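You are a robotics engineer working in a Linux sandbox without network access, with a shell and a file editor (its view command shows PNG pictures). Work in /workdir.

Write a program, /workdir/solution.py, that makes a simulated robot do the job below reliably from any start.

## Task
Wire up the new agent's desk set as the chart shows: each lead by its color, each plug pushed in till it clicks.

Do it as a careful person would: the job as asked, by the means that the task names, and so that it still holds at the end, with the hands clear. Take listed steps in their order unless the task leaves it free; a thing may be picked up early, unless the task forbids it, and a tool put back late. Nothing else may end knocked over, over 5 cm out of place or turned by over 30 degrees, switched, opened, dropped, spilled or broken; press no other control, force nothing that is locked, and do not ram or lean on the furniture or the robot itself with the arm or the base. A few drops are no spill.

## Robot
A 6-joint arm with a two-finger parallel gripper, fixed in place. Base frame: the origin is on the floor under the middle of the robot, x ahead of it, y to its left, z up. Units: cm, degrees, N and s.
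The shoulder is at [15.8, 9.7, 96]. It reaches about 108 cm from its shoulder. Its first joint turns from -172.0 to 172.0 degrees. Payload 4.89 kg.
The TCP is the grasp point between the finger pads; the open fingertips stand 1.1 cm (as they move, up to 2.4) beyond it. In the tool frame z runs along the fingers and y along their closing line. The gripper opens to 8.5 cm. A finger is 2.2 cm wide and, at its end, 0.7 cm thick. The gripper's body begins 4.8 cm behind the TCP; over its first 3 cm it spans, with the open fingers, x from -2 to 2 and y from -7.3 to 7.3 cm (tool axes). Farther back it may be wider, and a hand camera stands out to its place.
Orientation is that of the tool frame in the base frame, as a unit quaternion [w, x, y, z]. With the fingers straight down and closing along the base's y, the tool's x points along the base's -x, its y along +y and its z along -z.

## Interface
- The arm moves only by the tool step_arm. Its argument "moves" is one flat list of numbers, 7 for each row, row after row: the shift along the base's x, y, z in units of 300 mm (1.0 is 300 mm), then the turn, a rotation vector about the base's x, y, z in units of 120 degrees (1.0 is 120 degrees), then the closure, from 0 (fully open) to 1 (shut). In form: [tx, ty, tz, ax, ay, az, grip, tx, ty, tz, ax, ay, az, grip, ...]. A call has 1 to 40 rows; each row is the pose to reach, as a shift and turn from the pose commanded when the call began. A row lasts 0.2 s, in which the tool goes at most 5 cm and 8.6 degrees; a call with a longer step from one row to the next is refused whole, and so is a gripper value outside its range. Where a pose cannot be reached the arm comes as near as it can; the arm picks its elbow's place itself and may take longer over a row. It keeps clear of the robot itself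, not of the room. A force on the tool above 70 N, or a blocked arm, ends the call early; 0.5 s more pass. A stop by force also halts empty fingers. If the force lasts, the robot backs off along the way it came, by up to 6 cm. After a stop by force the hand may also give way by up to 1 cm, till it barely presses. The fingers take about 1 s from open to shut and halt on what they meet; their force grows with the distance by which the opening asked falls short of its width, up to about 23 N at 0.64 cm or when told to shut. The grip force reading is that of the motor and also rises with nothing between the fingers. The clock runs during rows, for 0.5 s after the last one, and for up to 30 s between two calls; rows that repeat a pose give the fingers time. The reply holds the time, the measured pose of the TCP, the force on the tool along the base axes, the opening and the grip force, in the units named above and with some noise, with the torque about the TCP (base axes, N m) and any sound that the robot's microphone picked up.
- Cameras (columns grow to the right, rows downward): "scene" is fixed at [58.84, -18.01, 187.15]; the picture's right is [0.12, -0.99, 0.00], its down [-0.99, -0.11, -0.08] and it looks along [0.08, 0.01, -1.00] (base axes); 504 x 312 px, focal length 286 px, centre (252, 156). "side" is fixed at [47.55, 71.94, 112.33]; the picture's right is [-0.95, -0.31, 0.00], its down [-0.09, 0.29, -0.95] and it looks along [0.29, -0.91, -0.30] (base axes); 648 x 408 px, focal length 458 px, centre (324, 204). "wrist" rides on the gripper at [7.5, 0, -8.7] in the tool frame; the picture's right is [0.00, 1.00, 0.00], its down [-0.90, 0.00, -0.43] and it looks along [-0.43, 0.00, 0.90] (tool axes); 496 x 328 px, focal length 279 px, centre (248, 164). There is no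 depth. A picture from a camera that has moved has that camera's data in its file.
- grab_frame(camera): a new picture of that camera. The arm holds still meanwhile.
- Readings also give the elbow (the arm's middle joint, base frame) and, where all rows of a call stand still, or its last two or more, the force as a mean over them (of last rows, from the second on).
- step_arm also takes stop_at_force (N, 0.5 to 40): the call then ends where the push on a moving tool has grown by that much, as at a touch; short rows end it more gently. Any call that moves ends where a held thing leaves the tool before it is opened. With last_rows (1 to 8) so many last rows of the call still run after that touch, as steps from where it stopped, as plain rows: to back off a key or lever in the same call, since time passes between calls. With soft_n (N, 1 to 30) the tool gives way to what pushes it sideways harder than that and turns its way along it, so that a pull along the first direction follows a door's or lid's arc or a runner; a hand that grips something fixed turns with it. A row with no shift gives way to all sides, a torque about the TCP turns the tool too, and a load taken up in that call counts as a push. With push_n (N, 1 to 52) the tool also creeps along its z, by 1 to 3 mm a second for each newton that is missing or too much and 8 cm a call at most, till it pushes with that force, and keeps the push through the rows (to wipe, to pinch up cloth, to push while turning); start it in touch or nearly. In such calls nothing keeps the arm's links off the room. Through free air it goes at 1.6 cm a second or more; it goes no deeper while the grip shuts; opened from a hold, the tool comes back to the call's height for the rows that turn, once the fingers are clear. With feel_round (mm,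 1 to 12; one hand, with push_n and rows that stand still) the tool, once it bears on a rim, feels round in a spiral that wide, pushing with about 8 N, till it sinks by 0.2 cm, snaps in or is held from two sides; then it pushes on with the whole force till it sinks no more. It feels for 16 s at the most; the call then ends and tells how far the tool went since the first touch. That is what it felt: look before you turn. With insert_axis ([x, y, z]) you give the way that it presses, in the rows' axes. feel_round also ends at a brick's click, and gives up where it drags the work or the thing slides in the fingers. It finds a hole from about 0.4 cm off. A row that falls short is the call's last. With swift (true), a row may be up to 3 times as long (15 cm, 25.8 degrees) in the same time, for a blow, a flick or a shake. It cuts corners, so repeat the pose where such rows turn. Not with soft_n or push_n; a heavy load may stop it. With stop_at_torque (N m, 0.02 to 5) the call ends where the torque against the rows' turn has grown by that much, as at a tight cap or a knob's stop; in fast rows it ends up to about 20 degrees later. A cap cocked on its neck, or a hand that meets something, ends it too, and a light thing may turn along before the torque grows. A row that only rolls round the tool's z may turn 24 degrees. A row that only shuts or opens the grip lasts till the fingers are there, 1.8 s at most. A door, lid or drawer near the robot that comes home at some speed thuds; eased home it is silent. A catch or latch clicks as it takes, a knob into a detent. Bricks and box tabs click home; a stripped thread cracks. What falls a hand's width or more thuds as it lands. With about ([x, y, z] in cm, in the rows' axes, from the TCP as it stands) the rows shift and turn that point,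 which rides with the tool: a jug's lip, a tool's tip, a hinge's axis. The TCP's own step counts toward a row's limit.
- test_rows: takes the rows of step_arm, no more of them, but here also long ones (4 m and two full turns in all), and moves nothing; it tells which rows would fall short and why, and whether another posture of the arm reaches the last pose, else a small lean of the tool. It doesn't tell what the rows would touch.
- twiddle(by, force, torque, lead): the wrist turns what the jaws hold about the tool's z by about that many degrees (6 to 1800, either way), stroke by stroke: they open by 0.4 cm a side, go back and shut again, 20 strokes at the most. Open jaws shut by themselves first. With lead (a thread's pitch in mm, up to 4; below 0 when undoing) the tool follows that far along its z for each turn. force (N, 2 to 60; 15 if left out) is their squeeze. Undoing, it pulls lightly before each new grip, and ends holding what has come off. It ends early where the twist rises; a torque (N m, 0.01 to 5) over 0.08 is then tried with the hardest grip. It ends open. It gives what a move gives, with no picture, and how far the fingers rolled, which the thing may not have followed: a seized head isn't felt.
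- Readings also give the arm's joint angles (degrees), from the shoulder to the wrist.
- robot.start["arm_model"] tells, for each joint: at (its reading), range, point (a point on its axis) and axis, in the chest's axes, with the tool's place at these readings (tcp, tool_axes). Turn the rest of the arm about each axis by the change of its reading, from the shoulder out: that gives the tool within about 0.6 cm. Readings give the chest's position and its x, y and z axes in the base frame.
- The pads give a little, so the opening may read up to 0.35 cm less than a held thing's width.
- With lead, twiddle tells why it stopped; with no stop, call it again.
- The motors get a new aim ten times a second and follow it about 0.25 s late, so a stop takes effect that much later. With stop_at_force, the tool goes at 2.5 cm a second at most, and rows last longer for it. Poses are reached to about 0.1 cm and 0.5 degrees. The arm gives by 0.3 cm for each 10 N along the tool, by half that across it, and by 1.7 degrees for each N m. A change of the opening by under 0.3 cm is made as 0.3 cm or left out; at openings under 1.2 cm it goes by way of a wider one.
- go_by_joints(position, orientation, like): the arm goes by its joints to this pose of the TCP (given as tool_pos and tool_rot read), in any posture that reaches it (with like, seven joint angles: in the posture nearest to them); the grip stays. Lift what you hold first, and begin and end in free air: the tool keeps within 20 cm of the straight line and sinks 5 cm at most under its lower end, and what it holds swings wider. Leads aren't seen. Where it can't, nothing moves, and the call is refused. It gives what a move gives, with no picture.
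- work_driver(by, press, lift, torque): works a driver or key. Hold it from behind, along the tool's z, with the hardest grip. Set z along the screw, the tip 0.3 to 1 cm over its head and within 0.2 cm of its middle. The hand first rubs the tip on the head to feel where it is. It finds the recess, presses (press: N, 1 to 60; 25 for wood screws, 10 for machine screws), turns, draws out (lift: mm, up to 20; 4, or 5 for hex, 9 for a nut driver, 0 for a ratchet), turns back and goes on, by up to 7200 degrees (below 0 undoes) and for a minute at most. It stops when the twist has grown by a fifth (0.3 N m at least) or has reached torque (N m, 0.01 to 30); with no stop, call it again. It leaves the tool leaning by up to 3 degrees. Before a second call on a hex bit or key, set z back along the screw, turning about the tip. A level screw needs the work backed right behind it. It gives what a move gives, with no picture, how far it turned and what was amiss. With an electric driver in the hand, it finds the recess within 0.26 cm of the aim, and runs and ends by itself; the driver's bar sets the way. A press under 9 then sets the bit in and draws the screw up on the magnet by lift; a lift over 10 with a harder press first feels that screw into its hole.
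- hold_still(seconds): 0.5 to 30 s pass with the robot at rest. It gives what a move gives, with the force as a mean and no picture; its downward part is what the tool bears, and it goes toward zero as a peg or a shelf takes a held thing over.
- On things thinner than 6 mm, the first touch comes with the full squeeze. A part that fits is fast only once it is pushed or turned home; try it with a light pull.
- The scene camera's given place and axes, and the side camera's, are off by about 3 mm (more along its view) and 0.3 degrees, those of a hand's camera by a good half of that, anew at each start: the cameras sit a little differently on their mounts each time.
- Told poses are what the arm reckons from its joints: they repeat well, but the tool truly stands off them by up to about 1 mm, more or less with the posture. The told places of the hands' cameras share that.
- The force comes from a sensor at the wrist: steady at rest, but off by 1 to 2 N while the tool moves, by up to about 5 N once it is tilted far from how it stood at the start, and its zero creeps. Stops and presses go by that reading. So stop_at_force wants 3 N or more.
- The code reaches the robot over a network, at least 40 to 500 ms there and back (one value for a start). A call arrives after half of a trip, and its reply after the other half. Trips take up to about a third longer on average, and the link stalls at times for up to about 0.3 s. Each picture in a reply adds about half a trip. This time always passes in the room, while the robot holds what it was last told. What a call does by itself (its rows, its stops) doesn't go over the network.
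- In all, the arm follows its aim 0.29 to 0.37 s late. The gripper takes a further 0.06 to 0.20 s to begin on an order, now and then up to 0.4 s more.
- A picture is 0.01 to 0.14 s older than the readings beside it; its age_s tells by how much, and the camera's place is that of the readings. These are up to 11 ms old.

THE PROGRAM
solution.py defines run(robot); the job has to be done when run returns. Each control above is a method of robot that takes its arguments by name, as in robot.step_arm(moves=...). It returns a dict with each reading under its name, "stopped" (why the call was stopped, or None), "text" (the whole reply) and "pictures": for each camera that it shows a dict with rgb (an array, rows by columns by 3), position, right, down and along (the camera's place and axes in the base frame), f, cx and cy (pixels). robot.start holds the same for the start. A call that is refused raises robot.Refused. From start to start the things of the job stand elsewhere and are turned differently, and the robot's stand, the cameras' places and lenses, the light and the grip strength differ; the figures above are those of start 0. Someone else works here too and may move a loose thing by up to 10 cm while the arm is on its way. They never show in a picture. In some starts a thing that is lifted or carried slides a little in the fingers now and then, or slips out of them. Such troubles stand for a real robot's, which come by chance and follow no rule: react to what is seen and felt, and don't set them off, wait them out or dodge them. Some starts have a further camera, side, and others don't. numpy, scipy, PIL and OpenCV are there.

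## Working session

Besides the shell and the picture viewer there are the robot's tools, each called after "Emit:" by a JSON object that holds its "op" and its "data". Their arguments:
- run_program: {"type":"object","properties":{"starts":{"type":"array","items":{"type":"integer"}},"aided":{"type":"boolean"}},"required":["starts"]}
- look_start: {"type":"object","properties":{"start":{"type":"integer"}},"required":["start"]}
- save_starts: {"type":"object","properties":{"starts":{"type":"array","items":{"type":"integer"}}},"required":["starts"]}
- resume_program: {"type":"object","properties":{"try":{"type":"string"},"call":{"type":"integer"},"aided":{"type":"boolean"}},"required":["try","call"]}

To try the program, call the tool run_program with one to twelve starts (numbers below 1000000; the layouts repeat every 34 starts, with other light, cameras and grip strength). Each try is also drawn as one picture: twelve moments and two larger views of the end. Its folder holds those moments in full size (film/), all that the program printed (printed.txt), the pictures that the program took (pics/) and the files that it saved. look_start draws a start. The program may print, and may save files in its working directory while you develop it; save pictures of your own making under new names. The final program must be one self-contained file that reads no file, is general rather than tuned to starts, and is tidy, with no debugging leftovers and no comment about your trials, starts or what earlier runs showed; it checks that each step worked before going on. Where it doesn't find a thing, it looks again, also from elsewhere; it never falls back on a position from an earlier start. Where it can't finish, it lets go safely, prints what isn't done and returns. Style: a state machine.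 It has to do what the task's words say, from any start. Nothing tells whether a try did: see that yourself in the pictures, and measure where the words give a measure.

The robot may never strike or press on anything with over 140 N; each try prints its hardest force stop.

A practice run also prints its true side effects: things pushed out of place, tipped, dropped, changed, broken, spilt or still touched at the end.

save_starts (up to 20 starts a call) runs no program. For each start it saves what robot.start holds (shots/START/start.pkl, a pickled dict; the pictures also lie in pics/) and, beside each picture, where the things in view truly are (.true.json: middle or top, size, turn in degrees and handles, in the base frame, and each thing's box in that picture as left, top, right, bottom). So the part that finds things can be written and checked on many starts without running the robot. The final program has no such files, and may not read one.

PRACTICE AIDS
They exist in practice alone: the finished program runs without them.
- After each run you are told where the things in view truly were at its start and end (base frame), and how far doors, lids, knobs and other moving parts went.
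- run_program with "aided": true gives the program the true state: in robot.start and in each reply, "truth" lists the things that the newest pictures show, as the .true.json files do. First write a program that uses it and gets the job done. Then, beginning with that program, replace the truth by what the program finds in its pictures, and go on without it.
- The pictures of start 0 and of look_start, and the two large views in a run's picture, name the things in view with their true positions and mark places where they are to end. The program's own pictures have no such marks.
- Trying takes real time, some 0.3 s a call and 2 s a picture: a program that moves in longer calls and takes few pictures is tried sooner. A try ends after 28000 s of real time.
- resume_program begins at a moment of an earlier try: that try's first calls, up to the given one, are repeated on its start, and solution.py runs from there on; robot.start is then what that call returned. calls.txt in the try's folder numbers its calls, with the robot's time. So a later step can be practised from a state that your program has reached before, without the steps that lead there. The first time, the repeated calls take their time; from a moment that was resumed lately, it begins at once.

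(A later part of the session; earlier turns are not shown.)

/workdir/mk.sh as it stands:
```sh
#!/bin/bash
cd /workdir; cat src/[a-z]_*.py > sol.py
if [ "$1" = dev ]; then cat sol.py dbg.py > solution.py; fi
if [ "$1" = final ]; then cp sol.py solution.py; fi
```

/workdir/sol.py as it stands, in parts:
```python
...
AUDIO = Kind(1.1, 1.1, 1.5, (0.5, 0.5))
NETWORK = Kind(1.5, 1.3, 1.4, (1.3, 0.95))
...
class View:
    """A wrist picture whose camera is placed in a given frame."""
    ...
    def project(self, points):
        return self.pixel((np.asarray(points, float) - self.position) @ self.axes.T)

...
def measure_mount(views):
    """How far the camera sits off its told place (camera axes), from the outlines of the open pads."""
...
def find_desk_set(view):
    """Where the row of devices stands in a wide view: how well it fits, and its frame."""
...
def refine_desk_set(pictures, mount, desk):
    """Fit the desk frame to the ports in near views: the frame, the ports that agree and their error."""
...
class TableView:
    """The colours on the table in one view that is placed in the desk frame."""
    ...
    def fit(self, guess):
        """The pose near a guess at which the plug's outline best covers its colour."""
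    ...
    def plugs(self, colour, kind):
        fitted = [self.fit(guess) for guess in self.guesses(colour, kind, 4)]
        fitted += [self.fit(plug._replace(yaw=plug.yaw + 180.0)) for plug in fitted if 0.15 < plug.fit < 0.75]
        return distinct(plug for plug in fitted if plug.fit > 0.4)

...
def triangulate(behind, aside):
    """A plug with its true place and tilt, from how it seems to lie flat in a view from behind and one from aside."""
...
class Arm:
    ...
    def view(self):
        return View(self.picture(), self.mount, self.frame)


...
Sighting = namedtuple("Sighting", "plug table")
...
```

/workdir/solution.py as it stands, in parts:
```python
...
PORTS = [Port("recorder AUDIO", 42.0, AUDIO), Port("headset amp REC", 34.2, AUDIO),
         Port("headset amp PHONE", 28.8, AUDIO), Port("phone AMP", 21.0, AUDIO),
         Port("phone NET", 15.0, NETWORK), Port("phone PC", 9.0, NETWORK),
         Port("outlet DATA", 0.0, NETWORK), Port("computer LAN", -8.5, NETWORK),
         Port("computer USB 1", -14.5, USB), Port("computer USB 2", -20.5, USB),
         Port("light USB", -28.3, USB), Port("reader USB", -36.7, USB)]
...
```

View /workdir/v/a.png

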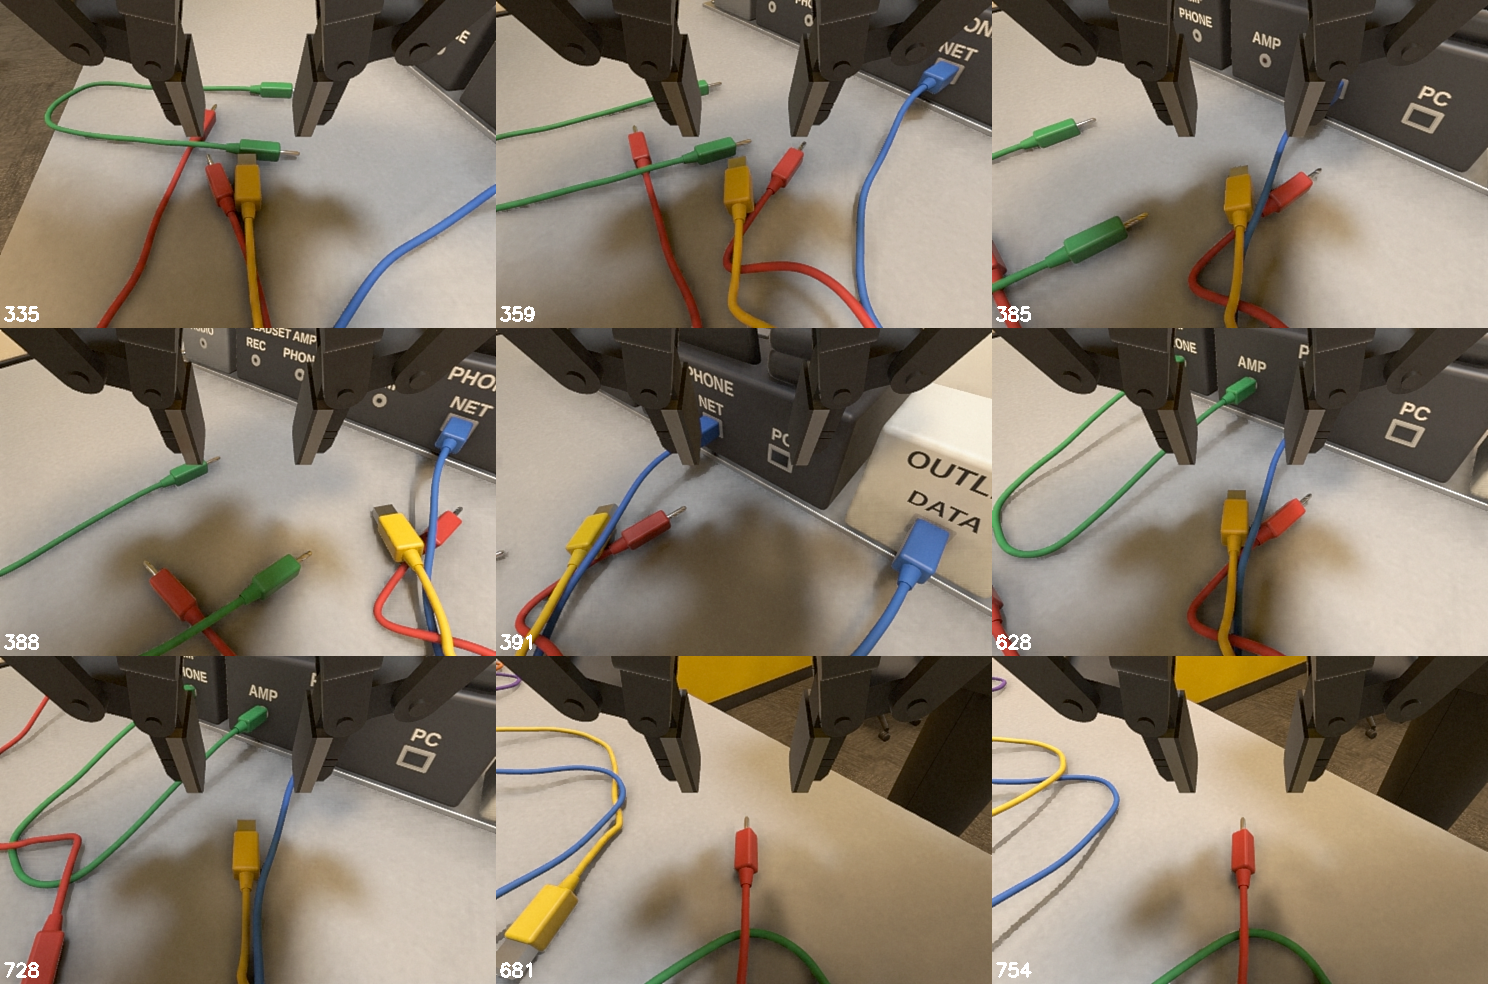

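View /workdir/v/b.png

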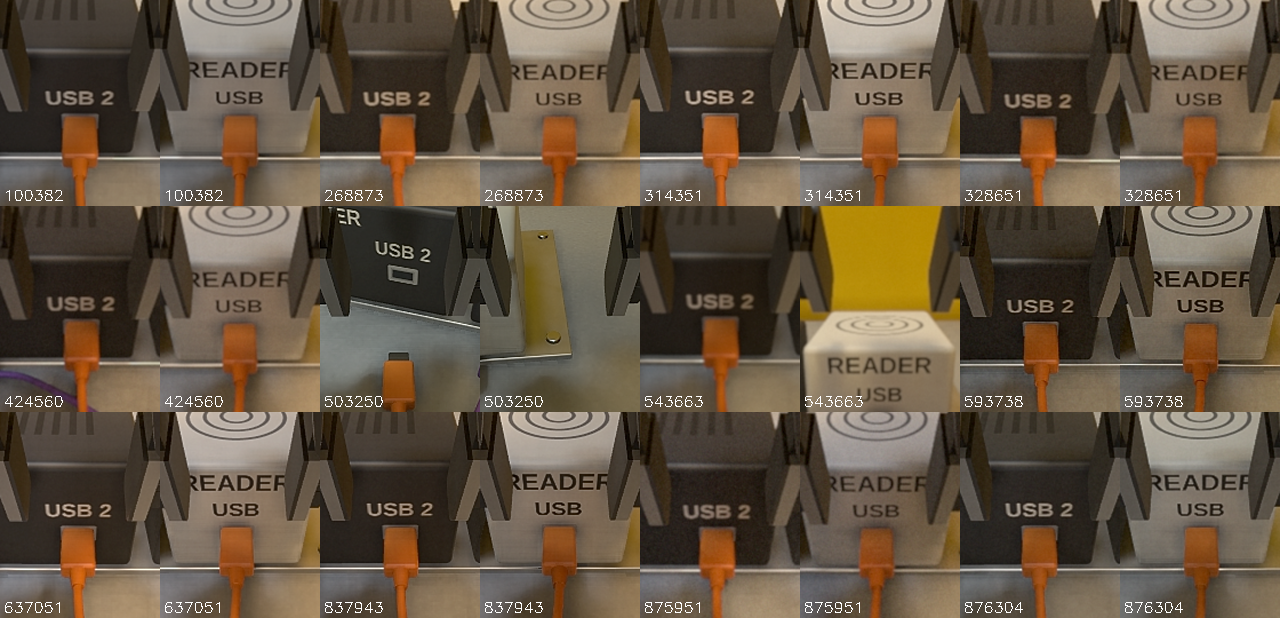

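```bash
cd /workdir && cat src/b_see.py | sed -n 150,368p; cat rs.py dbg.py
```

```text
    """A part of a picture in which outlines are drawn at three times its resolution."""
    ZOOM = 3

    def __init__(self, view, middle, radius):
        self.view, self.scale = view, view.focal / max((middle - view.position) @ view.axes[2], 5.0)
        self.corner = np.round(view.project(middle) - radius * self.scale)
        self.size = int(2 * radius * self.scale) * self.ZOOM

    def cut(self, image):
        steps = np.arange(self.size, dtype=np.float32) / self.ZOOM
        columns, rows = np.meshgrid(steps + np.float32(self.corner[0]), steps + np.float32(self.corner[1]))
        return cv2.remap(image.astype(np.float32), columns, rows, cv2.INTER_LINEAR)

    def fill(self, *solids):
        drawn = np.zeros((self.size, self.size), np.uint8)
        for corners in solids:
            pixels = np.round((self.view.project(corners) - self.corner) * self.ZOOM * 16).astype(np.int32)
            cv2.fillConvexPoly(drawn, cv2.convexHull(pixels), 1, shift=4)
        return drawn


def mean_over(image, mask):
    return float((image * mask).sum() / max(mask.sum(), 1))


def climb(score, start, steps):
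    """Maximise a score from a start, with first steps of the given sizes."""
    simplex = np.asarray(start, float) + np.vstack([np.zeros(len(steps)), np.diag(steps)])
    return optimize.minimize(lambda x: -score(x), start, method="Nelder-Mead",
                             options={"initial_simplex": simplex, "xatol": 0.01, "fatol": 1.0, "maxfev": 120}).x


def flat_grid(xs, ys, height):
    x, y = np.meshgrid(xs, ys, indexing="ij")
    return np.stack([x, y, np.full_like(x, height)], axis=-1)


CELL = 0.2
MAP_X, MAP_Y = np.arange(TABLE_FRONT - 2.0, 0.0, CELL), np.arange(TABLE_RIGHT, TABLE_LEFT, CELL)


class TableView:
    """The colours on the table in one view that is placed in the desk frame."""

    def __init__(self, view, opening, plugged):
        self.view = view
        rows, columns = np.indices(view.grey.shape)
        rays = view.rays(np.stack([columns, rows], axis=-1))
        distance = view.position[2] / np.maximum(-rays[..., 2], 0.05)
        x, y = (view.position[axis] + distance * rays[..., axis] for axis in (0, 1))
        clear = ~hidden_by_fingers(view, opening) & (x > TABLE_FRONT) & (y > TABLE_RIGHT) & (y < TABLE_LEFT)
        table = clear & (x < -0.8)
        self.white = np.median(view.rgb[table | ~table.any()], axis=0).astype(np.float32)
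        size = int(min(5.0 * view.focal / view.position[2], 121)) | 1
        ground = np.where(table[..., None], view.rgb, self.white).astype(np.uint8)
        ground = cv2.medianBlur(cv2.copyMakeBorder(ground, *[size] * 4, cv2.BORDER_REFLECT), size)
        shares = colour_shares(view.rgb, ground[size:-size, size:-size].astype(np.float32))
        self.shown = (clear & (x < 0.3)).astype(np.float32)
        self.loose = self.shown * self.outside(
            box_corners(-BODY / 2 - RELIEF, BODY / 2, port.kind.width + 0.3, port.kind.height + 0.3)
            + seated_middle(port) for port in plugged)
        coloured = exceeds(tints(view.rgb, self.white)[1], 0.2)
        self.shares = {colour: np.minimum(share, coloured) * self.loose for colour, share in shares.items()}
        self.anything = np.max(list(self.shares.values()), axis=0)
        self.clutter = (self.anything > 0.7).astype(np.float32)

    def outside(self, solids):
        mask = np.ones(self.view.grey.shape, np.float32)
        for corners in solids:
            cv2.fillConvexPoly(mask, cv2.convexHull(np.round(self.view.project(corners)).astype(np.int32)), 0.0)
        return mask

    def guesses(self, colour, kind, count):
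        """Rough poses at which the colour has the shape of a plug with its cord."""
        share = self.view.sample(self.shares[colour], flat_grid(MAP_X, MAP_Y, 0.7 * kind.height))
        rows, columns = np.nonzero(cv2.blur(share, (5, 5)) > 0.5)
        if not len(rows):
            return []
        top, left = max(rows.min() - 25, 0), max(columns.min() - 25, 0)
        share = share[top:rows.max() + 25, left:columns.max() + 25]
        x, y = np.meshgrid(np.arange(-22, 23) * CELL, np.arange(-22, 23) * CELL, indexing="ij")
        yaws, scores = np.arange(-180.0, 180.0, 10.0), []
        for yaw in yaws:
            cos, sin, _ = heading(yaw)
            ahead, aside = x * cos + y * sin, abs(y * cos - x * sin)
            body = (abs(ahead) < BODY / 2) & (aside < kind.width / 2)
            cord = (ahead < -BODY / 2) & (ahead > -BODY / 2 - 2.6) & (aside < 0.25)
            margin = (ahead < BODY / 2 + 1.0) & (ahead > -BODY / 2 - 1.2) & (aside < kind.width / 2 + 0.8)
            margin &= np.where(ahead < -BODY / 2 - 0.3, aside > 0.5, aside > kind.width / 2 + 0.2)
            beyond = (abs(ahead - BODY / 2 - kind.tip - 0.7) < 0.5) & (aside < 0.5)
            kernel = sum(weight * part / part.sum() for weight, part in
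                         ((1.0, body), (0.3, cord), (-0.7, margin), (-0.3, beyond)))
            scores.append(cv2.filter2D(share, -1, kernel.astype(np.float32), borderType=cv2.BORDER_CONSTANT))
        best, best_yaw, found = np.max(scores, axis=0), np.argmax(scores, axis=0), []
        for _ in range(count):
            row, column = np.unravel_index(np.argmax(best), best.shape)
            if best[row, column] < 0.55:
                break
            found.append(Plug(colour, kind, MAP_X[top + row], MAP_Y[left + column], yaws[best_yaw[row, column]]))
            cv2.circle(best, (int(column), int(row)), int(1.2 / CELL), 0.0, -1)
        return found

    def fit(self, guess):
        """The pose near a guess at which the plug's outline best covers its colour."""
        patch = Patch(self.view, np.array([guess.x, guess.y, guess.kind.height / 2]), 4.0)
        own, shown = patch.cut(self.shares[guess.colour]), patch.cut(self.loose)
        other = patch.cut(self.anything) - own
        evidence = own - (shown - own - other)

        def posed(pose):
            return guess._replace(x=pose[0], y=pose[1], yaw=wrap(20.0 * pose[2]))

        def score(pose):
            body, relief, tip = posed(pose).parts()
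            solid = patch.fill(body, relief)
            mirrored = own * (patch.fill(tip) > solid)  # a metal tip takes on the body's colour
            return float((evidence * solid).sum() + 0.7 * mirrored.sum())

        pose = climb(score, (guess.x, guess.y, guess.yaw / 20.0), (0.3, 0.3, 0.3))
        plug = posed(climb(score, pose, (-0.1, -0.1, -0.15)))
        body, relief, tip = (patch.fill(part) for part in plug.parts())
        gap = cv2.distanceTransform(1 - (body | relief | tip), cv2.DIST_L2, 3) / (patch.scale * Patch.ZOOM)
        covered = own + 0.5 * other
        fit = 0.75 * mean_over(covered, body) + 0.25 * mean_over(covered, relief > body)
        fit -= mean_over(own, (gap > 0.15) & (gap < 0.6)) + 0.1 * mean_over(own, tip > body)
        return plug._replace(fit=fit - 0.25 * (1.0 - len(self.cord(plug, 3.0)) / 6.0))

    def plugs(self, colour, kind):
        fitted = [self.fit(guess) for guess in self.guesses(colour, kind, 4)]
        fitted += [self.fit(plug._replace(yaw=plug.yaw + 180.0)) for plug in fitted if 0.15 < plug.fit < 0.75]
        return distinct(plug for plug in fitted if plug.fit > 0.4)

    def beside(self, plug):
        """The picture of all that is coloured, but for this plug."""
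        return self.clutter * cv2.erode(self.outside(plug.parts()), np.ones((3, 3)))

    def alike(self, colour):
        """The picture of a colour and of those that a thin cord of it may be taken for."""
        return np.max([share for other, share in self.shares.items() if abs(HUES[other] - HUES[colour]) < 30.0], axis=0)

    def foreign(self, colour):
        """The picture of all that surely has another colour than this."""
        return self.clutter * (self.alike(colour) < 0.3)

    def cords_meet(self, plugs, other):
        """Whether the cord between two plugs lies across a cord of another colour."""
        def stretches(share):
            _, parts, sizes, _ = cv2.connectedComponentsWithStats((share > 0.6).astype(np.uint8))
            return ((sizes[:, cv2.CC_STAT_AREA] > 100)[parts] & (parts > 0)).astype(np.uint8)

        own = self.shares[plugs[0].colour] * self.outside(part for plug in plugs for part in plug.parts())
        return np.count_nonzero(cv2.dilate(stretches(own), np.ones((9, 9))) & stretches(self.shares[other])) > 8

    def share_within(self, image, frame, xs, ys, height):
        """The mean of an image over a level rectangle in a frame."""
        grid = flat_grid(np.linspace(*xs, 14), np.linspace(*ys, 10), height)
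        return float(self.view.sample(image, frame.to_base(grid)).mean())

    def cord(self, plug, length):
        """Frames along a plug's cord, as far as it can be followed, each heading toward the plug."""
        place, yaw, frames, lost = np.append(plug.along(-BODY / 2 - RELIEF), CORD), plug.yaw, [], 0
        bends, own = np.arange(-30.0, 31.0, 5.0), np.maximum(self.shares[plug.colour], 0.8 * self.alike(plug.colour))
        while len(frames) * 0.5 < length and lost < 4:
            ways = np.array([heading(yaw + bend) for bend in bends])
            ahead = place - ways[:, None] * np.linspace(0.3, 1.6, 8)[:, None]
            across = np.cross(ways, (0.0, 0.0, 0.1))[:, None]
            scores = sum(self.view.sample(own, ahead + side * across).mean(axis=1) / 3 for side in (-1, 0, 1))
            scores -= abs(bends) / 300.0
            lost = lost + 1 if scores.max() < 0.25 else 0
            yaw += bends[np.argmax(scores)]
            place = place - 0.5 * heading(yaw)
            frames.append(Frame((place[0], place[1], 0.0), wrap(yaw)))
        return frames[:len(frames) - lost]


def distinct(plugs):
    """The best fitting of any plugs that would share a place."""
    kept = []
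    for plug in sorted(plugs, key=lambda plug: -plug.fit):
        if all(overlap(plug, other) < 0.2 for other in kept):
            kept.append(plug)
    return kept


def overlap(plug, other):
    """The share of a plug's length that lies within another plug."""
    ahead, aside, _ = other.frame.from_base(plug.frame.to_base(np.outer(np.linspace(-2.3, 2.3, 12), (1, 0, 0)))).T
    return np.mean((abs(ahead) < BODY / 2 + 1.0) & (abs(aside) < 0.7 * other.kind.width))


def triangulate(behind, aside):
    """A plug with its true place and tilt, from how it seems to lie flat in a view from behind and one from aside."""
    middles = [np.append(plug.place, plug.kind.height / 2) for plug, _ in (behind, aside)]
    ray, other_ray = behind.table.view.position - middles[0], aside.table.view.position - middles[1]
    plug, normal = behind.plug, np.cross(other_ray, heading(aside.plug.yaw))
    axis = np.cross(np.cross(ray, heading(plug.yaw)), normal)
    dx, dy, lift = ray * (normal @ (middles[1] - middles[0])) / (normal @ ray)
    tilt = np.degrees(np.arctan(axis[2] / (axis @ heading(plug.yaw))))
    return plug._replace(x=plug.x + dx, y=plug.y + dy, lift=lift, tilt=tilt)


def rear_offset(view, colour, white, kind, middle, yaw=0.0):
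    """How far a level plug's rear stands ahead and to the left of where it is expected, and how well it fits."""
    frame = Frame(middle, yaw)
    patch = Patch(view, frame.origin, 3.5)
    own, (body, relief, _) = patch.cut(shaded_share(view.rgb, white, colour)), plug_parts(kind)
    window = patch.fill(frame.to_base(box_corners(-BODY / 2 - RELIEF, -0.6, kind.width + 0.6, kind.height)))
    parts = body, relief, box_corners(-5.0, 0.0, CORD, 0.0)

    def error(offset):
        return mean_over(abs(own - patch.fill(*(frame.to_base(part + (*offset, 0.0)) for part in parts))), window)

    ahead = left = 0.0
    for _ in range(2):
        left = min(np.arange(-0.8, 0.81, 0.04), key=lambda left: error((ahead, left)))
        ahead = min(np.arange(-1.2, 1.21, 0.04), key=lambda ahead: error((ahead, left)))
    sight = frame.from_base(view.position)
    trust = min(sight[2] / np.hypot(*sight[:2]) / 0.55, 1.0)  # a shallow view tells little about the distance
    return float(trust * ahead), float(left), 1.0 - error((ahead, left))
"""rs.py RUN pic#: dev build that resumes at that picture; prints the call number"""
import sys,pickle,os,re
l=pickle.load(open(f'runs/{sys.argv[1]}/log.pkl','rb'))[int(sys.argv[2])-1]
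os.system('./mk.sh dev'); s=open('solution.py').read()
open('solution.py','w').write(s.replace('_RESUME=None','_RESUME='+repr(dict(frame=(l['frame'][0].tolist(),float(l['frame'][1])),mount=l['mount'].tolist(),plugged=l['plugged']))))
print(l['t']); os.system(f"grep grab_frame runs/{sys.argv[1]}/calls.txt | sed -n {sys.argv[2]}p | cut -c1-100")


# ================= development hooks
import pickle as _pk, time as _tm, traceback as _tb
_LOG=[]; _N=[0]; _RESUME=None
def _f(p): return '('+' '.join('%.2f'%v for v in p)+')'
def _p(p): return '%s(%.1f %.1f %.0f f%.2f)'%(p.colour[:3],p.x,p.y,p.yaw,p.fit)
_call=Arm.call
def _c(self,rows,**o):
    r=_call(self,rows,**o)
    if self.reading['stopped'] or self.reading.get('heard') or _N[0] in('unthread','find_hole','press_home','regrip'):
        print('      call',_f(self.pose[:3]),'F',_f(self.force),'w',self.width,o.get('stop_at_force'),(self.reading['stopped'] or '')[:70],self.reading.get('heard') or '')
    return r
Arm.call=_c
_so=Arm.set_opening
def _s(self,o):
    z=self.pose.z-fingertip_drop(self.pose.pitch); _so(self,o)
    if o==0 or _N[0]=='grasp': print('      fingers %.1f at z %.2f -> z %.2f w %.2f F %s'%(o,z,self.pose.z-fingertip_drop(self.pose.pitch),self.width,_f(self.force)))
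Arm.set_opening=_s
_pic=Arm.picture
def _pi(self):
    p=_pic(self); _LOG.append(dict(tag=_N[0],pic=p,mount=self.mount,frame=(self.frame.origin,self.frame.yaw),width=self.width,pose=tuple(self.pose),t=self.reading['time_s'],plugged=[q.name for q in _J[0].plugged],plug=_J[0].plug and tuple(_J[0].plug[2:6])+(_J[0].plug.colour,))); return p
Arm.picture=_pi
_ao=rear_offset
def rear_offset(view,colour,white,kind,middle,yaw=0.):
    r=_ao(view,colour,white,kind,middle,yaw); print('      rear y=%.1f %.2f %.2f fit %.2f'%(middle[1],*r)); return r
_tr=triangulate
def triangulate(*s):
    r=_tr(*s); print('      TILT %.1f lift %.2f (%.2f %.2f)'%(r.tilt,r.lift,r.x,r.y),[_p(p) for p,_ in s],_TRUTH[0]); return r
_TRUTH=[None]
_nt=Arm.note
def _n(self,reply):
    if 'truth' in reply and _J[0].plug and reply.get('pictures'):
        t=[(np.round(self.frame.from_base(t['centre']),2).tolist(),t['tilt']-90) for t in reply['truth'] if t['name'].endswith('plug')]
        _TRUTH[0]=min(t,key=lambda t:np.hypot(*(t[0][:2]-_J[0].plug.place)),default=None)
    return _nt(self,reply)
Arm.note=_n
_J=[None]
def _run(self):
    _J[0]=self; state=self.locate_set; seq=[]
    if _RESUME:
        self.arm.frame=Frame(*_RESUME['frame']); self.arm.mount=np.array(_RESUME['mount']); self.plugged={p:0 for p in PORTS if p.name in _RESUME['plugged']}
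        self.colours=dict(zip(PORTS,'red red green green blue yellow blue yellow purple orange purple orange'.split())); self.pitches={p:self.least_pitch(p) for p in PORTS}; state=self.survey
    try:
        while state:
            n=state.__name__; _N[0]=n; t=_tm.process_time(); state=state(); a=self.arm
            x=''
            if n=='sight_ports': x=_f(a.frame.origin)+' %.2f mount '%a.frame.yaw+_f(a.mount)+str([int(p) for p in self.pitches.values()][-4:])
            if n=='survey': x=' '.join(_p(p) for p,_ in self.loose)
            if n=='choose' and self.plug: x='%s -> %s then %s'%(_p(self.plug),self.port.name,state.__name__)
            if n=='make_room': x=' '.join(_p(p) for p,_ in self.lead)+' end '+_f(a.pose[:2])+' '+state.__name__
            if n=='measure_tilt' or n=='inspect' and state.__name__!='survey': continue
            if n=='plan_grip': n='inspect'
            if n=='inspect' and state.__name__!='grasp': x=_p(self.plug)+' NOT TAKEN'
            elif n=='inspect': x='%s -> %s grip %s cord=%s open %.1f cost %.1f'%(_p(self.plug),self.port.name,_f(self.grip.pose[:5]),self.grip.on_cord,self.grip.opening,self.grip.cost)
            if n=='grasp': x='tipz %.2f w %.2f %s'%(self.grip.pose.z-fingertip_drop(self.grip.pose.pitch),a.width,'FAILED' if state.__name__=='survey' else '')
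            if n=='carry': x='seat '+_f(self.seat[:5])+' w %.2f'%a.width
            print('%.0f #%d %s [%.1fs] %s'%(a.reading['time_s'],len(_LOG),n,_tm.process_time()-t,x),flush=True); seq.append(n)
    except Exception: print(_tb.format_exc())
    finally:
        _pk.dump(_LOG,open('log.pkl','wb'))
        print(' '*2400+'\nSUMMARY t=%.0f plugged %d'%(self.arm.reading['time_s'],len(self.plugged)),{k:seq.count(k) for k in('make_room','inspect','grasp','draw_out','unthread','carry','find_hole','regrip','lay_down','put_back','recover') if k in seq},[s.word for s in self.arm.sounds if s.word!='snap'])
Wiring.run=_run
```

```bash
cd /workdir && cat src/a_model.py src/d_arm.py
```

```text
"""Wire up the desk set as its chart shows, with the wrist camera, the force sensor and the microphone.

Units are cm, degrees and N. The "desk frame" has its origin on the table under the outlet's port,
x into the devices, y to the left along the row of ports and z up.
"""
from collections import namedtuple

import cv2
import numpy as np
from scipy import ndimage, optimize
from scipy.spatial.transform import Rotation

# ---------------------------------------------------------------- the shapes of the things

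Kind = namedtuple("Kind", "width height tip hole")
AUDIO = Kind(1.1, 1.1, 1.5, (0.5, 0.5))
NETWORK = Kind(1.5, 1.3, 1.4, (1.3, 0.95))
USB = Kind(1.7, 1.0, 1.0, (1.3, 0.55))
BODY, RELIEF, CORD, CORD_LENGTH = 2.6, 1.0, 0.4, 33.0

Port = namedtuple("Port", "name y kind")
PORTS = [Port("recorder AUDIO", 42.0, AUDIO), Port("headset amp REC", 34.2, AUDIO),
         Port("headset amp PHONE", 28.8, AUDIO), Port("phone AMP", 21.0, AUDIO),
         Port("phone NET", 15.0, NETWORK), Port("phone PC", 9.0, NETWORK),
         Port("outlet DATA", 0.0, NETWORK), Port("computer LAN", -8.5, NETWORK),
         Port("computer USB 1", -14.5, USB), Port("computer USB 2", -20.5, USB),
         Port("light USB", -28.3, USB), Port("reader USB", -36.7, USB)]
PORT_HEIGHT, BEZEL, SEATED_GAP = 3.3, 0.32, 0.2

Device = namedtuple("Device", "y width shade title_width")
DEVICES = [Device(42.0, 7.8, 0.38, 6.6), Device(31.5, 11.0, 0.17, 7.7), Device(15.0, 19.6, 0.17, 4.3),
           Device(0.0, 8.0, 0.85, 4.9), Device(-14.5, 18.4, 0.17, 7.0), Device(-28.3, 6.6, 0.17, 3.7),
           Device(-36.7, 7.8, 0.8, 5.2)]
DEVICE_FOOT, DEVICE_TOP = 0.7, 7.6
TABLE_FRONT, TABLE_RIGHT, TABLE_LEFT = -32.0, -55.0, 59.0

HUES = {"red": 4.0, "orange": 27.0, "yellow": 52.0, "green": 132.0, "blue": 213.0, "purple": 275.0}

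CAMERA_AT = np.array([7.5, 0.0, -8.83])
CAMERA_AXES = np.array([[0.0, 1.0, 0.0], [-0.9027, 0.0, -0.4302], [-0.4302, 0.0, 0.9027]])
FULL_OPENING = 8.5
PAD_EDGES = [((1.30, -2.2), (1.22, 0.2)), ((0.6, 0.99), (-0.6, 1.05)), ((-1.18, 0.5), (-1.18, -0.9))]


def turn(yaw):
    return Rotation.from_euler("z", yaw, degrees=True).as_matrix()


def heading(yaw):
    return turn(yaw)[:, 0]


def wrap(angle):
    return (angle + 180.0) % 360.0 - 180.0


class Pose(namedtuple("Pose", "x y z yaw pitch roll", defaults=[0.0, 0.0, 0.0])):
    """A pose of the hand: fingers down and leaning forward by pitch, the camera behind them."""
    DOWN = np.diag([-1.0, 1.0, -1.0])

    @classmethod
    def of(cls, position, axes):
        yaw, roll, lean = Rotation.from_matrix(axes @ cls.DOWN).as_euler("ZXY", degrees=True)
        return cls(*position, yaw, -lean, roll)

    @property
    def position(self):
        return np.array(self[:3], float)

    @property
    def axes(self):
        return Rotation.from_euler("ZXY", [self.yaw, self.roll, -self.pitch], degrees=True).as_matrix() @ self.DOWN

    def moved(self, ahead=0.0, left=0.0, up=0.0):
        return Pose(*(self.position + turn(self.yaw) @ (ahead, left, up)), *self[3:])


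class Frame:
    """An upright frame within the robot's base frame."""

    def __init__(self, origin=(0.0, 0.0, 0.0), yaw=0.0):
        self.origin, self.yaw, self.axes = np.array(origin, float), yaw, turn(yaw)

    def to_base(self, points):
        return np.asarray(points, float) @ self.axes.T + self.origin

    def from_base(self, points):
        return (np.asarray(points, float) - self.origin) @ self.axes


class View:
    """A wrist picture whose camera is placed in a given frame."""

    def __init__(self, picture, mount=(0.0, 0.0, 0.0), frame=None):
        frame = frame or Frame()
        axes = np.array([picture["right"], picture["down"], picture["along"]], float)
        self.position = frame.from_base(np.array(picture["position"], float) + np.asarray(mount) @ axes)
        self.axes = axes @ frame.axes
        self.rgb = np.asarray(picture["rgb"], np.uint8)
        self.grey = self.rgb.astype(np.float32).mean(axis=2)
        self.focal = float(picture["f"])
        self.centre = np.array([picture["cx"], picture["cy"]], float) - 0.5
        self.mount = np.asarray(mount, float)

    def pixel(self, in_camera):
        return self.centre + self.focal * in_camera[..., :2] / np.maximum(in_camera[..., 2:], 0.5)

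    def project(self, points):
        return self.pixel((np.asarray(points, float) - self.position) @ self.axes.T)

    def project_tool(self, points):
        return self.pixel((np.asarray(points, float) - CAMERA_AT) @ CAMERA_AXES.T - self.mount)

    def rays(self, pixels):
        flat = (np.asarray(pixels, float) - self.centre) / self.focal
        return flat @ self.axes[:2] + self.axes[2]

    def sample(self, image, points, outside=0.0):
        """The image's values at a grid of points."""
        at = self.project(points).astype(np.float32)
        return cv2.remap(image, at[..., 0], at[..., 1], cv2.INTER_LINEAR,
                         borderMode=cv2.BORDER_CONSTANT, borderValue=(outside,) * 4)


def values_at(image, pixels):
    return ndimage.map_coordinates(image, [pixels[..., 1], pixels[..., 0]], order=1, mode="nearest")


def peak(scores):
    """The highest score, with its row and column to a fraction of a cell."""
    row, column = np.unravel_index(np.argmax(scores), scores.shape)

    def fraction(line, i):
        if not 0 < i < len(line) - 1:
            return float(i)
        bend = line[i - 1] - 2.0 * line[i] + line[i + 1]
        return i + (0.5 * (line[i - 1] - line[i + 1]) / bend if bend < 0 else 0.0)

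    return float(scores[row, column]), fraction(scores[:, column], row), fraction(scores[row], column)


# ---------------------------------------------------------------- the camera's mount and the desk set

def measure_mount(views):
    """How far the camera sits off its told place (camera axes), from the outlines of the open pads."""
    image = np.mean([np.log(view.rgb[..., 0] + 20.0) for view in views], axis=0)
    image = cv2.GaussianBlur(image, (0, 0), 0.8)
    view, points, outward = views[0], [], []
    for side in (-1.0, 1.0):
        y = side * FULL_OPENING / 2
        middle = view.project_tool([0.0, y, -0.5])
        for (x0, z0), (x1, z1) in PAD_EDGES:
            edge = np.linspace([x0, y, z0], [x1, y, z1], 14)
            first, last = view.project_tool(edge[[0, -1]])
            normal = np.array([last[1] - first[1], first[0] - last[0]]) / np.linalg.norm(last - first)
            points.append((edge - CAMERA_AT) @ CAMERA_AXES.T)
            outward.append(np.tile(normal * np.sign(normal @ (first - middle)), (len(edge), 1)))
    points, outward = np.concatenate(points), np.concatenate(outward)

    def contrast(offsets):
        at = view.pixel(points - np.asarray(offsets)[..., None, :])
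        step = values_at(image, at + outward) - values_at(image, at - outward)
        return np.tanh(1.5 * step).mean(axis=-1)

    span = np.arange(-0.6, 0.61, 0.05)
    grid = np.stack(np.meshgrid(span, span, span), axis=-1).reshape(-1, 3)
    start = grid[np.argmax(contrast(grid))]
    simplex = start + 0.03 * np.vstack([np.zeros(3), np.eye(3)])
    return optimize.minimize(lambda offset: -contrast(offset), start, method="Nelder-Mead",
                             options={"initial_simplex": simplex, "xatol": 2e-3}).x


def front_shades(y, z):
    """The expected brightness of the devices' fronts at the given places."""
    shades = np.full(np.broadcast(y, z).shape, 0.5, np.float32)
    for device in DEVICES:
        across = abs(y - device.y)
        shades[(across < device.width / 2 + 0.7) & (z > DEVICE_FOOT)] = device.shade
        shades[(across < device.title_width / 2) & (abs(z - 6.55) < 0.42)] = 0.5 * device.shade + 0.27
    for port in PORTS:
        across, up = abs(y - port.y), abs(z - PORT_HEIGHT)
        label = (across < 1.3) & (abs(z - 4.9) < 0.42)
        shades[label] = 0.5 * shades[label] + 0.27
        if port.kind is AUDIO:
            beyond = np.hypot(across, up) - port.kind.hole[0] / 2
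        else:
            beyond = np.maximum(across - port.kind.hole[0] / 2, up - port.kind.hole[1] / 2)
        shades[beyond < BEZEL] = 0.62
        shades[beyond < 0] = 0.12
    return shades


def front_pattern(ys, zs, blur):
    """front_shades on a grid, without jagged edges and blurred by so many cells."""
    cell = abs(ys[1] - ys[0])
    shifts = cell * np.array([-0.375, -0.125, 0.125, 0.375])
    shades = np.mean([front_shades(ys[None] + dy, zs[:, None] + dz) for dy in shifts for dz in shifts], axis=0)
    return cv2.GaussianBlur(shades, (0, 0), blur)


def upright_grid(ys, zs, x=0.0):
    y, z = np.meshgrid(ys, zs)
    return np.stack([np.full_like(y, x), y, z], axis=-1)


def find_desk_set(view):
    """Where the row of devices stands in a wide view: how well it fits, and its frame."""
    grey = np.log(cv2.GaussianBlur(view.grey, (0, 0), 0.7) + 15.0)
    left, top = 45.5, 7.4

    def detail(image, cell):
        known, size = np.isfinite(image), (int(3.0 / cell) | 1,) * 2
        image = np.where(known, image - image[known].mean(), 0.0) if known.any() else np.zeros_like(image)
        around = cv2.blur(image, size) / np.maximum(cv2.blur(known.astype(np.float32), size), 0.01)
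        return (image - 0.85 * around) * known

    def search(cell, yaws, distances, ys, zs):
        pattern = front_pattern(np.arange(left, -40.5, -cell), np.arange(top, -1.0, -cell), 0.25 / cell)
        pattern = detail(np.log(pattern + 0.06), cell)
        best = (-1.0, None, None)
        for yaw in yaws:
            plane = Frame(view.position, yaw).to_base(upright_grid(ys, zs))
            for distance in distances:
                seen = detail(view.sample(grey, plane + distance * heading(yaw), np.nan), cell)
                seen[::2, ::2] += 0.01
                scores = cv2.matchTemplate(seen, pattern, cv2.TM_CCOEFF_NORMED)
                score, row, column = peak(scores)
                if score > best[0]:
                    place = np.array([distance, ys[0] - cell * column - left, zs[0] - cell * row - top])
                    best = (score, place, yaw)
        return best

    ahead = np.degrees(np.arctan2(view.axes[2, 1], view.axes[2, 0]))
    _, place, yaw = search(0.4, ahead + np.arange(-30.0, 31.0, 2.0), np.arange(26.0, 72.0, 1.0),
                           np.arange(80.0, -80.0, -0.4), np.arange(-20.0, -60.0, -0.4))
    for yaw_step, step in ((1.0, 0.5), (0.3, 0.15)):
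        score, place, yaw = search(0.2, yaw + yaw_step * np.arange(-3, 4), place[0] + step * np.arange(-5, 6),
                                   np.arange(place[1] + 50.0, place[1] - 45.0, -0.2),
                                   np.arange(place[2] + 11.0, place[2] - 5.0, -0.2))
    return score, Frame(Frame(view.position, yaw).to_base(place), yaw)


def spot_port(view, port, reach):
    """The pixel of a port's middle in a view placed in the desk frame, or None where it isn't clear."""
    cell, half = 0.05, (1.5, 1.1)
    ys = port.y + np.arange(half[0] + reach, -half[0] - reach - 1e-6, -cell)
    zs = PORT_HEIGHT + np.arange(half[1] + reach, -half[1] - reach - 1e-6, -cell)
    seen = view.sample(view.grey, upright_grid(ys, zs), np.nan)
    if np.isnan(seen).any():
        return None
    margin = int(round(reach / cell))
    pattern = front_pattern(ys[margin:-margin], zs[margin:-margin], 1.6)
    score, row, column = peak(cv2.matchTemplate(seen, pattern, cv2.TM_CCOEFF_NORMED))
    if score < 0.8:
        return None
    return view.project([0.0, port.y - cell * (column - margin), PORT_HEIGHT - cell * (row - margin)])


def port_aside(view, port):
    """How far a port stands to the left of its place, seen over the plug that is held before it; 0 if unclear."""
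    cell, margin = 0.03, 12
    across, up = (round((size / 2 + 0.2) / cell) + margin for size in port.kind.hole)
    ys, zs = port.y - cell * np.arange(-across, across + 1), PORT_HEIGHT + cell * np.arange(up, -margin - 2, -1)
    pattern = front_pattern(ys, zs, 2.0)[margin:-margin, margin:-margin]
    seen = view.sample(view.grey, upright_grid(ys, zs))
    score, _, column = peak(cv2.matchTemplate(seen, pattern, cv2.TM_CCOEFF_NORMED))
    return -cell * (column - margin) if score > 0.7 else 0.0


def refine_desk_set(pictures, mount, desk):
    """Fit the desk frame to the ports in near views: the frame, the ports that agree and their error."""
    for reach in (1.2, 0.4):
        sightings = []
        for picture in pictures:
            in_desk, in_base = View(picture, mount, desk), View(picture, mount)
            spots = [(port, spot_port(in_desk, port, reach)) for port in PORTS]
            sightings += [(in_base, port, pixel) for port, pixel in spots if pixel is not None]
        if len(sightings) < 8:
            return desk, set(), np.inf

        def misses(x):
            frame = Frame(x[:3], x[3])
            return np.concatenate([view.project(frame.to_base([0.0, port.y, PORT_HEIGHT])) - pixel
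                                   for view, port, pixel in sightings])

        fit = optimize.least_squares(misses, np.append(desk.origin, desk.yaw), loss="soft_l1", f_scale=0.7)
        desk = Frame(fit.x[:3], fit.x[3])
    errors = np.linalg.norm(fit.fun.reshape(-1, 2), axis=1)
    agree = {port for (_, port, _), error in zip(sightings, errors) if error < 2.5}
    return desk, agree, float(np.median(errors))


# ---------------------------------------------------------------- the arm

Sound = namedtuple("Sound", "word y")


class Arm:
    """The robot's arm and wrist camera, worked in a given frame."""

    def __init__(self, robot):
        self.robot, self.frame, self.reading = robot, Frame(), robot.start
        self.mount, self.opening, self.sounds = np.zeros(3), FULL_OPENING, []

    @property
    def pose(self):
        w, x, y, z = self.reading["tool_rot"]
        axes = self.frame.axes.T @ Rotation.from_quat([x, y, z, w]).as_matrix()
        return Pose.of(self.frame.from_base(self.reading["tool_pos"]), axes)

    @property
    def width(self):
        return float(self.reading["grip_width"])

    @property
    def force(self):
        return np.array(self.reading.get("mean force", self.reading["force"]), float) @ self.frame.axes

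    def rows(self, start, poses):
        rows = []
        for pose in poses:
            shift = self.frame.axes @ (pose.position - start.position)
            twist = self.frame.axes @ Rotation.from_matrix(pose.axes @ start.axes.T).as_rotvec(degrees=True)
            rows += [*(shift / 30.0), *(twist / 120.0), 1.0 - self.opening / FULL_OPENING]
        return [float(value) for value in rows]

    def note(self, reply):
        """Keep what the microphone picked up, with the place along the desk at which the hand was."""
        self.sounds += [Sound(word, self.pose.y) for word in str(reply.get("heard") or "").replace(",", " ").split()]
        return reply

    def call(self, rows, **options):
        """One call of step_arm; tells whether it ran to its end."""
        self.reading = self.note(self.robot.step_arm(moves=rows, **options))
        return not self.reading["stopped"]

    def rest(self):
        """Stand still for a moment, for a steady reading of the force."""
        self.call(self.rows(self.pose, [self.pose] * 2))

    def move(self, *path, step=4.0, hold=1, opening=None, **options):
        """Go through the poses in rows of at most the given step; tells whether the last was reached."""
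        self.opening = self.opening if opening is None else opening
        poses, last = [], self.pose
        for goal in path:
            change = np.subtract(goal, last)
            count = int(max(np.linalg.norm(change[:3]) / step, np.linalg.norm(change[3:]) / 7.0)) + 1
            poses += [Pose(*(np.add(last, change * k / count))) for k in range(1, count + 1)]
            last = goal
        while poses:
            part, poses = poses[:22], poses[22:]
            if not self.call(self.rows(self.pose, part + part[-1:] * (0 if poses else hold)), **options):
                return False
        return True

    def set_opening(self, opening):
        self.opening, pose = opening, self.pose
        self.call(self.rows(pose, [pose] * 4))

    def reaches(self, pose):
        return "would fall short" not in self.robot.test_rows(moves=self.rows(self.pose, [pose]))

    def picture(self):
        return self.note(self.robot.grab_frame(camera="wrist"))["pictures"]["wrist"]

    def view(self):
        return View(self.picture(), self.mount, self.frame)
```

```bash
cd /workdir && cat > off.py <<'E'
"""offline helpers for a final-build run"""
import glob,json,cv2,numpy as np
from sol import *
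def load(run):
    fs=sorted(glob.glob(f'runs/{run}/pics/*_wrist.json'),key=lambda f:int(f.split('/')[-1].split('_')[0])); P={}
    for f in fs:
        d=json.load(open(f)); d['rgb']=cv2.imread(f[:-4]+'png')[...,::-1].copy(); P[int(f.split('/')[-1].split('_')[0])]=d
    ks=list(P); mount=measure_mount([View(P[k]) for k in ks[:2]])
    _,desk=find_desk_set(View(P[ks[1]],mount)); desk,_,_=refine_desk_set([P[k] for k in ks[3:8]],mount,desk)
    return P,mount,desk
E
python - <<'E'
from off import *
P,m,desk=load('035_start314351'); print(desk.origin.tolist(),desk.yaw,m.tolist())
def tv(k,pl=()): return TableView(View(P[k],m,desk),4.0,pl)
for col,kind,ks in (('yellow',NETWORK,(385,388,391)),('yellow',NETWORK,(628,631,634)),('red',AUDIO,(681,684)),('red',AUDIO,(754,757,760)),('red',AUDIO,(868,871,874)),('red',AUDIO,(936,939,942))):
    t=tv(ks[0]); p=min(t.plugs(col,kind),key=lambda p:np.linalg.norm(t.view.project(np.append(p.place,.5))-(248,130)))
    print(ks,np.round(p[2:6],2))
    for k in ks[1:]:
        u=tv(k); s=u.fit(p); r=triangulate(Sighting(p,t),Sighting(s,u)); print('    ',np.round(s[2:6],2),'lift %.2f tilt %.1f'%(r.lift,r.tilt))
        for s in u.plugs(col,kind):
            if np.linalg.norm(s.place-p.place)<4: r=triangulate(Sighting(p,t),Sighting(s,u)); print('        alt',np.round(s[2:6],2),'lift %.2f tilt %.1f'%(r.lift,r.tilt))
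E
grep -n grab_frame runs/035_start314351/calls.txt | sed -n '130,140p'; sed -n 120,150p src/b_see.py
```

```text
[76.59064567126444, -20.583856435209576, 74.06035009621979] 0.01269890119973229 [0.037713582164285483, 0.10544110719598444, 0.5442248136069503]
(385, 388, 391) [-10.46  15.19  40.91   0.88]
     [-10.19  14.81  45.2    0.87] lift 0.71 tilt -6.0
        alt [-10.19  14.81  45.35   0.87] lift 0.70 tilt -6.2
     [-10.64  15.27  30.59   0.72] lift 0.25 tilt -13.2
        alt [-10.64  15.27  30.7    0.72] lift 0.25 tilt -13.1
(628, 631, 634) [-10.67  14.98  33.77   0.87]
     [-10.53  14.85  38.39   0.92] lift 0.30 tilt -6.5
        alt [-10.53  14.85  38.11   0.92] lift 0.30 tilt -6.2
     [-10.76  15.04  28.57   0.64] lift 0.14 tilt -7.4
        alt [-10.71  15.07  28.63   0.65] lift 0.14 tilt -7.3
(681, 684) [ -21.34   18.8  -133.04    0.92]
     [ -21.37   18.85 -131.68    0.8 ] lift 0.07 tilt -2.1
        alt [ -21.42   18.81 -131.52    0.82] lift 0.10 tilt -2.3
(754, 757, 760) [ -21.31   18.87 -133.7     0.92]
     [ -21.36   18.95 -132.03    0.81] lift 0.15 tilt -2.6
        alt [ -21.45   18.94 -133.3     0.82] lift 0.23 tilt -0.6
     [ -21.27   18.83 -135.45    0.9 ] lift 0.09 tilt -2.7
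        alt [ -21.27   18.83 -135.66    0.91] lift 0.09 tilt -3.0
(868, 871, 874) [ -21.27   19.3  -134.74    0.92]
     [ -21.33   19.35 -132.03    0.81] lift 0.12 tilt -4.1
        alt [ -21.36   19.36 -132.87    0.81] lift 0.17 tilt -2.9
     [ -21.22   19.31 -136.01    0.88] lift 0.05 tilt -2.0
        alt [ -21.23   19.27 -135.43    0.89] lift 0.07 tilt -1.1
(936, 939, 942) [ -19.54   20.74 -154.89    0.9 ]
     [ -19.58   20.81 -152.2     0.83] lift 0.13 tilt -4.0
        alt [ -19.66   20.79 -152.24    0.85] lift 0.16 tilt -4.0
     [ -19.51   20.65 -157.91    0.83] lift 0.15 tilt -4.5
        alt [ -19.52   20.63 -157.41    0.84] lift 0.17 tilt -3.8
654:654 973.8 s grab_frame
657:657 976.3 s grab_frame
669:669 994.7 s grab_frame
672:672 997.7 s grab_frame
675:675 1000.9 s grab_frame
678:678 1003.3 s grab_frame
688:688 1022.8 s grab_frame
697:697 1037.5 s grab_frame
700:700 1043.2 s grab_frame
703:703 1045.5 s grab_frame
706:706 1047.9 s grab_frame

    @property
    def place(self):
        return np.array([self.x, self.y])

    def along(self, distance):
        return self.place + np.multiply.outer(distance, heading(self.yaw)[:2])

    def parts(self):
        return [self.frame.to_base(part + (0.0, 0.0, self.kind.height / 2)) for part in plug_parts(self.kind)]


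def box_corners(back, front, width, height):
    return np.array([(x, y * width / 2, z * height / 2) for x in (back, front) for y in (-1, 1) for z in (-1, 1)])


def plug_parts(kind):
    """The corners of a plug's body, strain relief and tip about the body's middle, x toward the tip."""
    ring = np.array([(0.0, np.cos(a), np.sin(a)) for a in np.arange(8) * np.pi / 4])
    relief = np.concatenate([0.4 * ring - (BODY / 2, 0, 0), 0.27 * ring - (BODY / 2 + RELIEF, 0, 0)])
    body = np.concatenate([box_corners(-BODY / 2, BODY / 2, kind.width - 0.16, kind.height - 0.16),
                           box_corners(0.08 - BODY / 2, BODY / 2 - 0.08, kind.width - 0.04, kind.height - 0.04)])
    return body, relief, box_corners(BODY / 2, BODY / 2 + kind.tip, *kind.hole)


def seated_middle(port):
    return np.array([-BODY / 2 - SEATED_GAP, port.y, PORT_HEIGHT])


class Patch:
    """A part of a picture in which outlines are drawn at three times its resolution."""
```

```bash
cd /workdir && cat > rf.py <<'E'
"""rf.py RUN pic# plugged-indices : dev build that resumes a final-build run at that picture"""
import sys,os
from off import *
P,m,desk=load(sys.argv[1]); n=list(P).index(int(sys.argv[2]))
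os.system('./mk.sh dev'); s=open('solution.py').read()
open('solution.py','w').write(s.replace('_RESUME=None','_RESUME='+repr(dict(frame=(desk.origin.tolist(),float(desk.yaw)),mount=m.tolist(),plugged=[PORTS[int(i)].name for i in sys.argv[3:]]))))
os.system(f"grep grab_frame runs/{sys.argv[1]}/calls.txt | sed -n {n}p | cut -c1-100")
E
python rf.py 035_start314351 751 0 2 3 4 5 6 7 8 9 10 11
```

```text
697 1037.5 s grab_frame
```

Emit:
{"op": "resume_program", "data": {"try": "035_start314351", "call": 696}}

```text
start 314351: the program ran to its end; ended at 1189 s after 109 calls; force stops 0; side effects: ds red plug b is still touched; picture: runs/036_start314351/film.png
truly, at the start (base frame, cm): red lead middle [61.6, 1.3, 74.4]; red plug middle [73.7, 3.8, 74.5], turned -92.0 degrees; red plug middle [71.9, -2.0, 74.5], turned -91.0 degrees; green lead middle [50.8, 8.8, 74.3]; green plug middle [62.4, 8.7, 74.5], turned -105.0 degrees; green plug middle [60.8, 3.0, 74.6], turned -108.0 degrees; blue lead middle [62.0, -19.8, 74.3]; blue plug middle [73.3, -22.5, 74.6], turned -119.0 degrees; blue plug middle [70.4, -27.8, 74.6], turned -119.0 degrees; yellow lead middle [57.1, -4.9, 74.4]; yellow plug middle [67.8, -5.8, 74.7], turned -115.0 degrees; yellow plug middle [67.3, -11.7, 74.6], turned -112.0 degrees; purple lead middle [60.6, -57.0, 74.3]; purple plug middle [68.1, -48.4, 74.5], turned -56.0 degrees; purple plug middle [71.4, -53.3, 74.5], turned -56.0 degrees; orange lead middle [54.8, -42.5, 74.3]
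truly, at the end (base frame, cm): red lead middle [64.2, 17.3, 75.6]; red plug middle [75.3, 21.5, 77.3], turned -90.0 degrees; red plug middle [74.3, 13.8, 76.6], turned 7.0 degrees; green lead middle [64.3, 4.5, 75.7]; green plug middle [75.3, 8.3, 77.3], turned -90.0 degrees; green plug middle [75.3, 0.5, 77.3], turned -90.0 degrees; blue lead middle [64.7, -13.0, 75.7]; blue plug middle [75.3, -5.5, 77.3], turned -90.0 degrees; blue plug middle [75.3, -20.5, 77.3], turned -90.0 degrees; yellow lead middle [65.0, -19.8, 75.9]; yellow plug middle [75.3, -11.5, 77.3], turned -90.0 degrees; yellow plug middle [75.3, -28.9, 77.3], turned -92.0 degrees; purple lead middle [64.6, -41.9, 75.7]; purple plug middle [75.1, -35.0, 77.3], turned -90.0 degrees; purple plug middle [75.1, -48.8, 77.3], turned -90.0 degrees; orange lead middle [64.8, -49.1, 75.8]
                                                                                                                                                                                                                                                                                                                                                                                                                                                                                                                                                                                                                                                                                                                                                                                                                                                                                                                                                                                                                                                                                                                                                                                                                                                                                                                                                                                                                                                                                                                                                                                               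                                                                                                                                                                                                                                                                                                                                                                                                                                                                                                                                                                                                                                                                                                                                                                                                                                                                                  
SUMMARY t=1189 plugged 11 {'inspect': 4, 'grasp': 4, 'draw_out': 1, 'carry': 1, 'find_hole': 1, 'lay_down': 1} []
```

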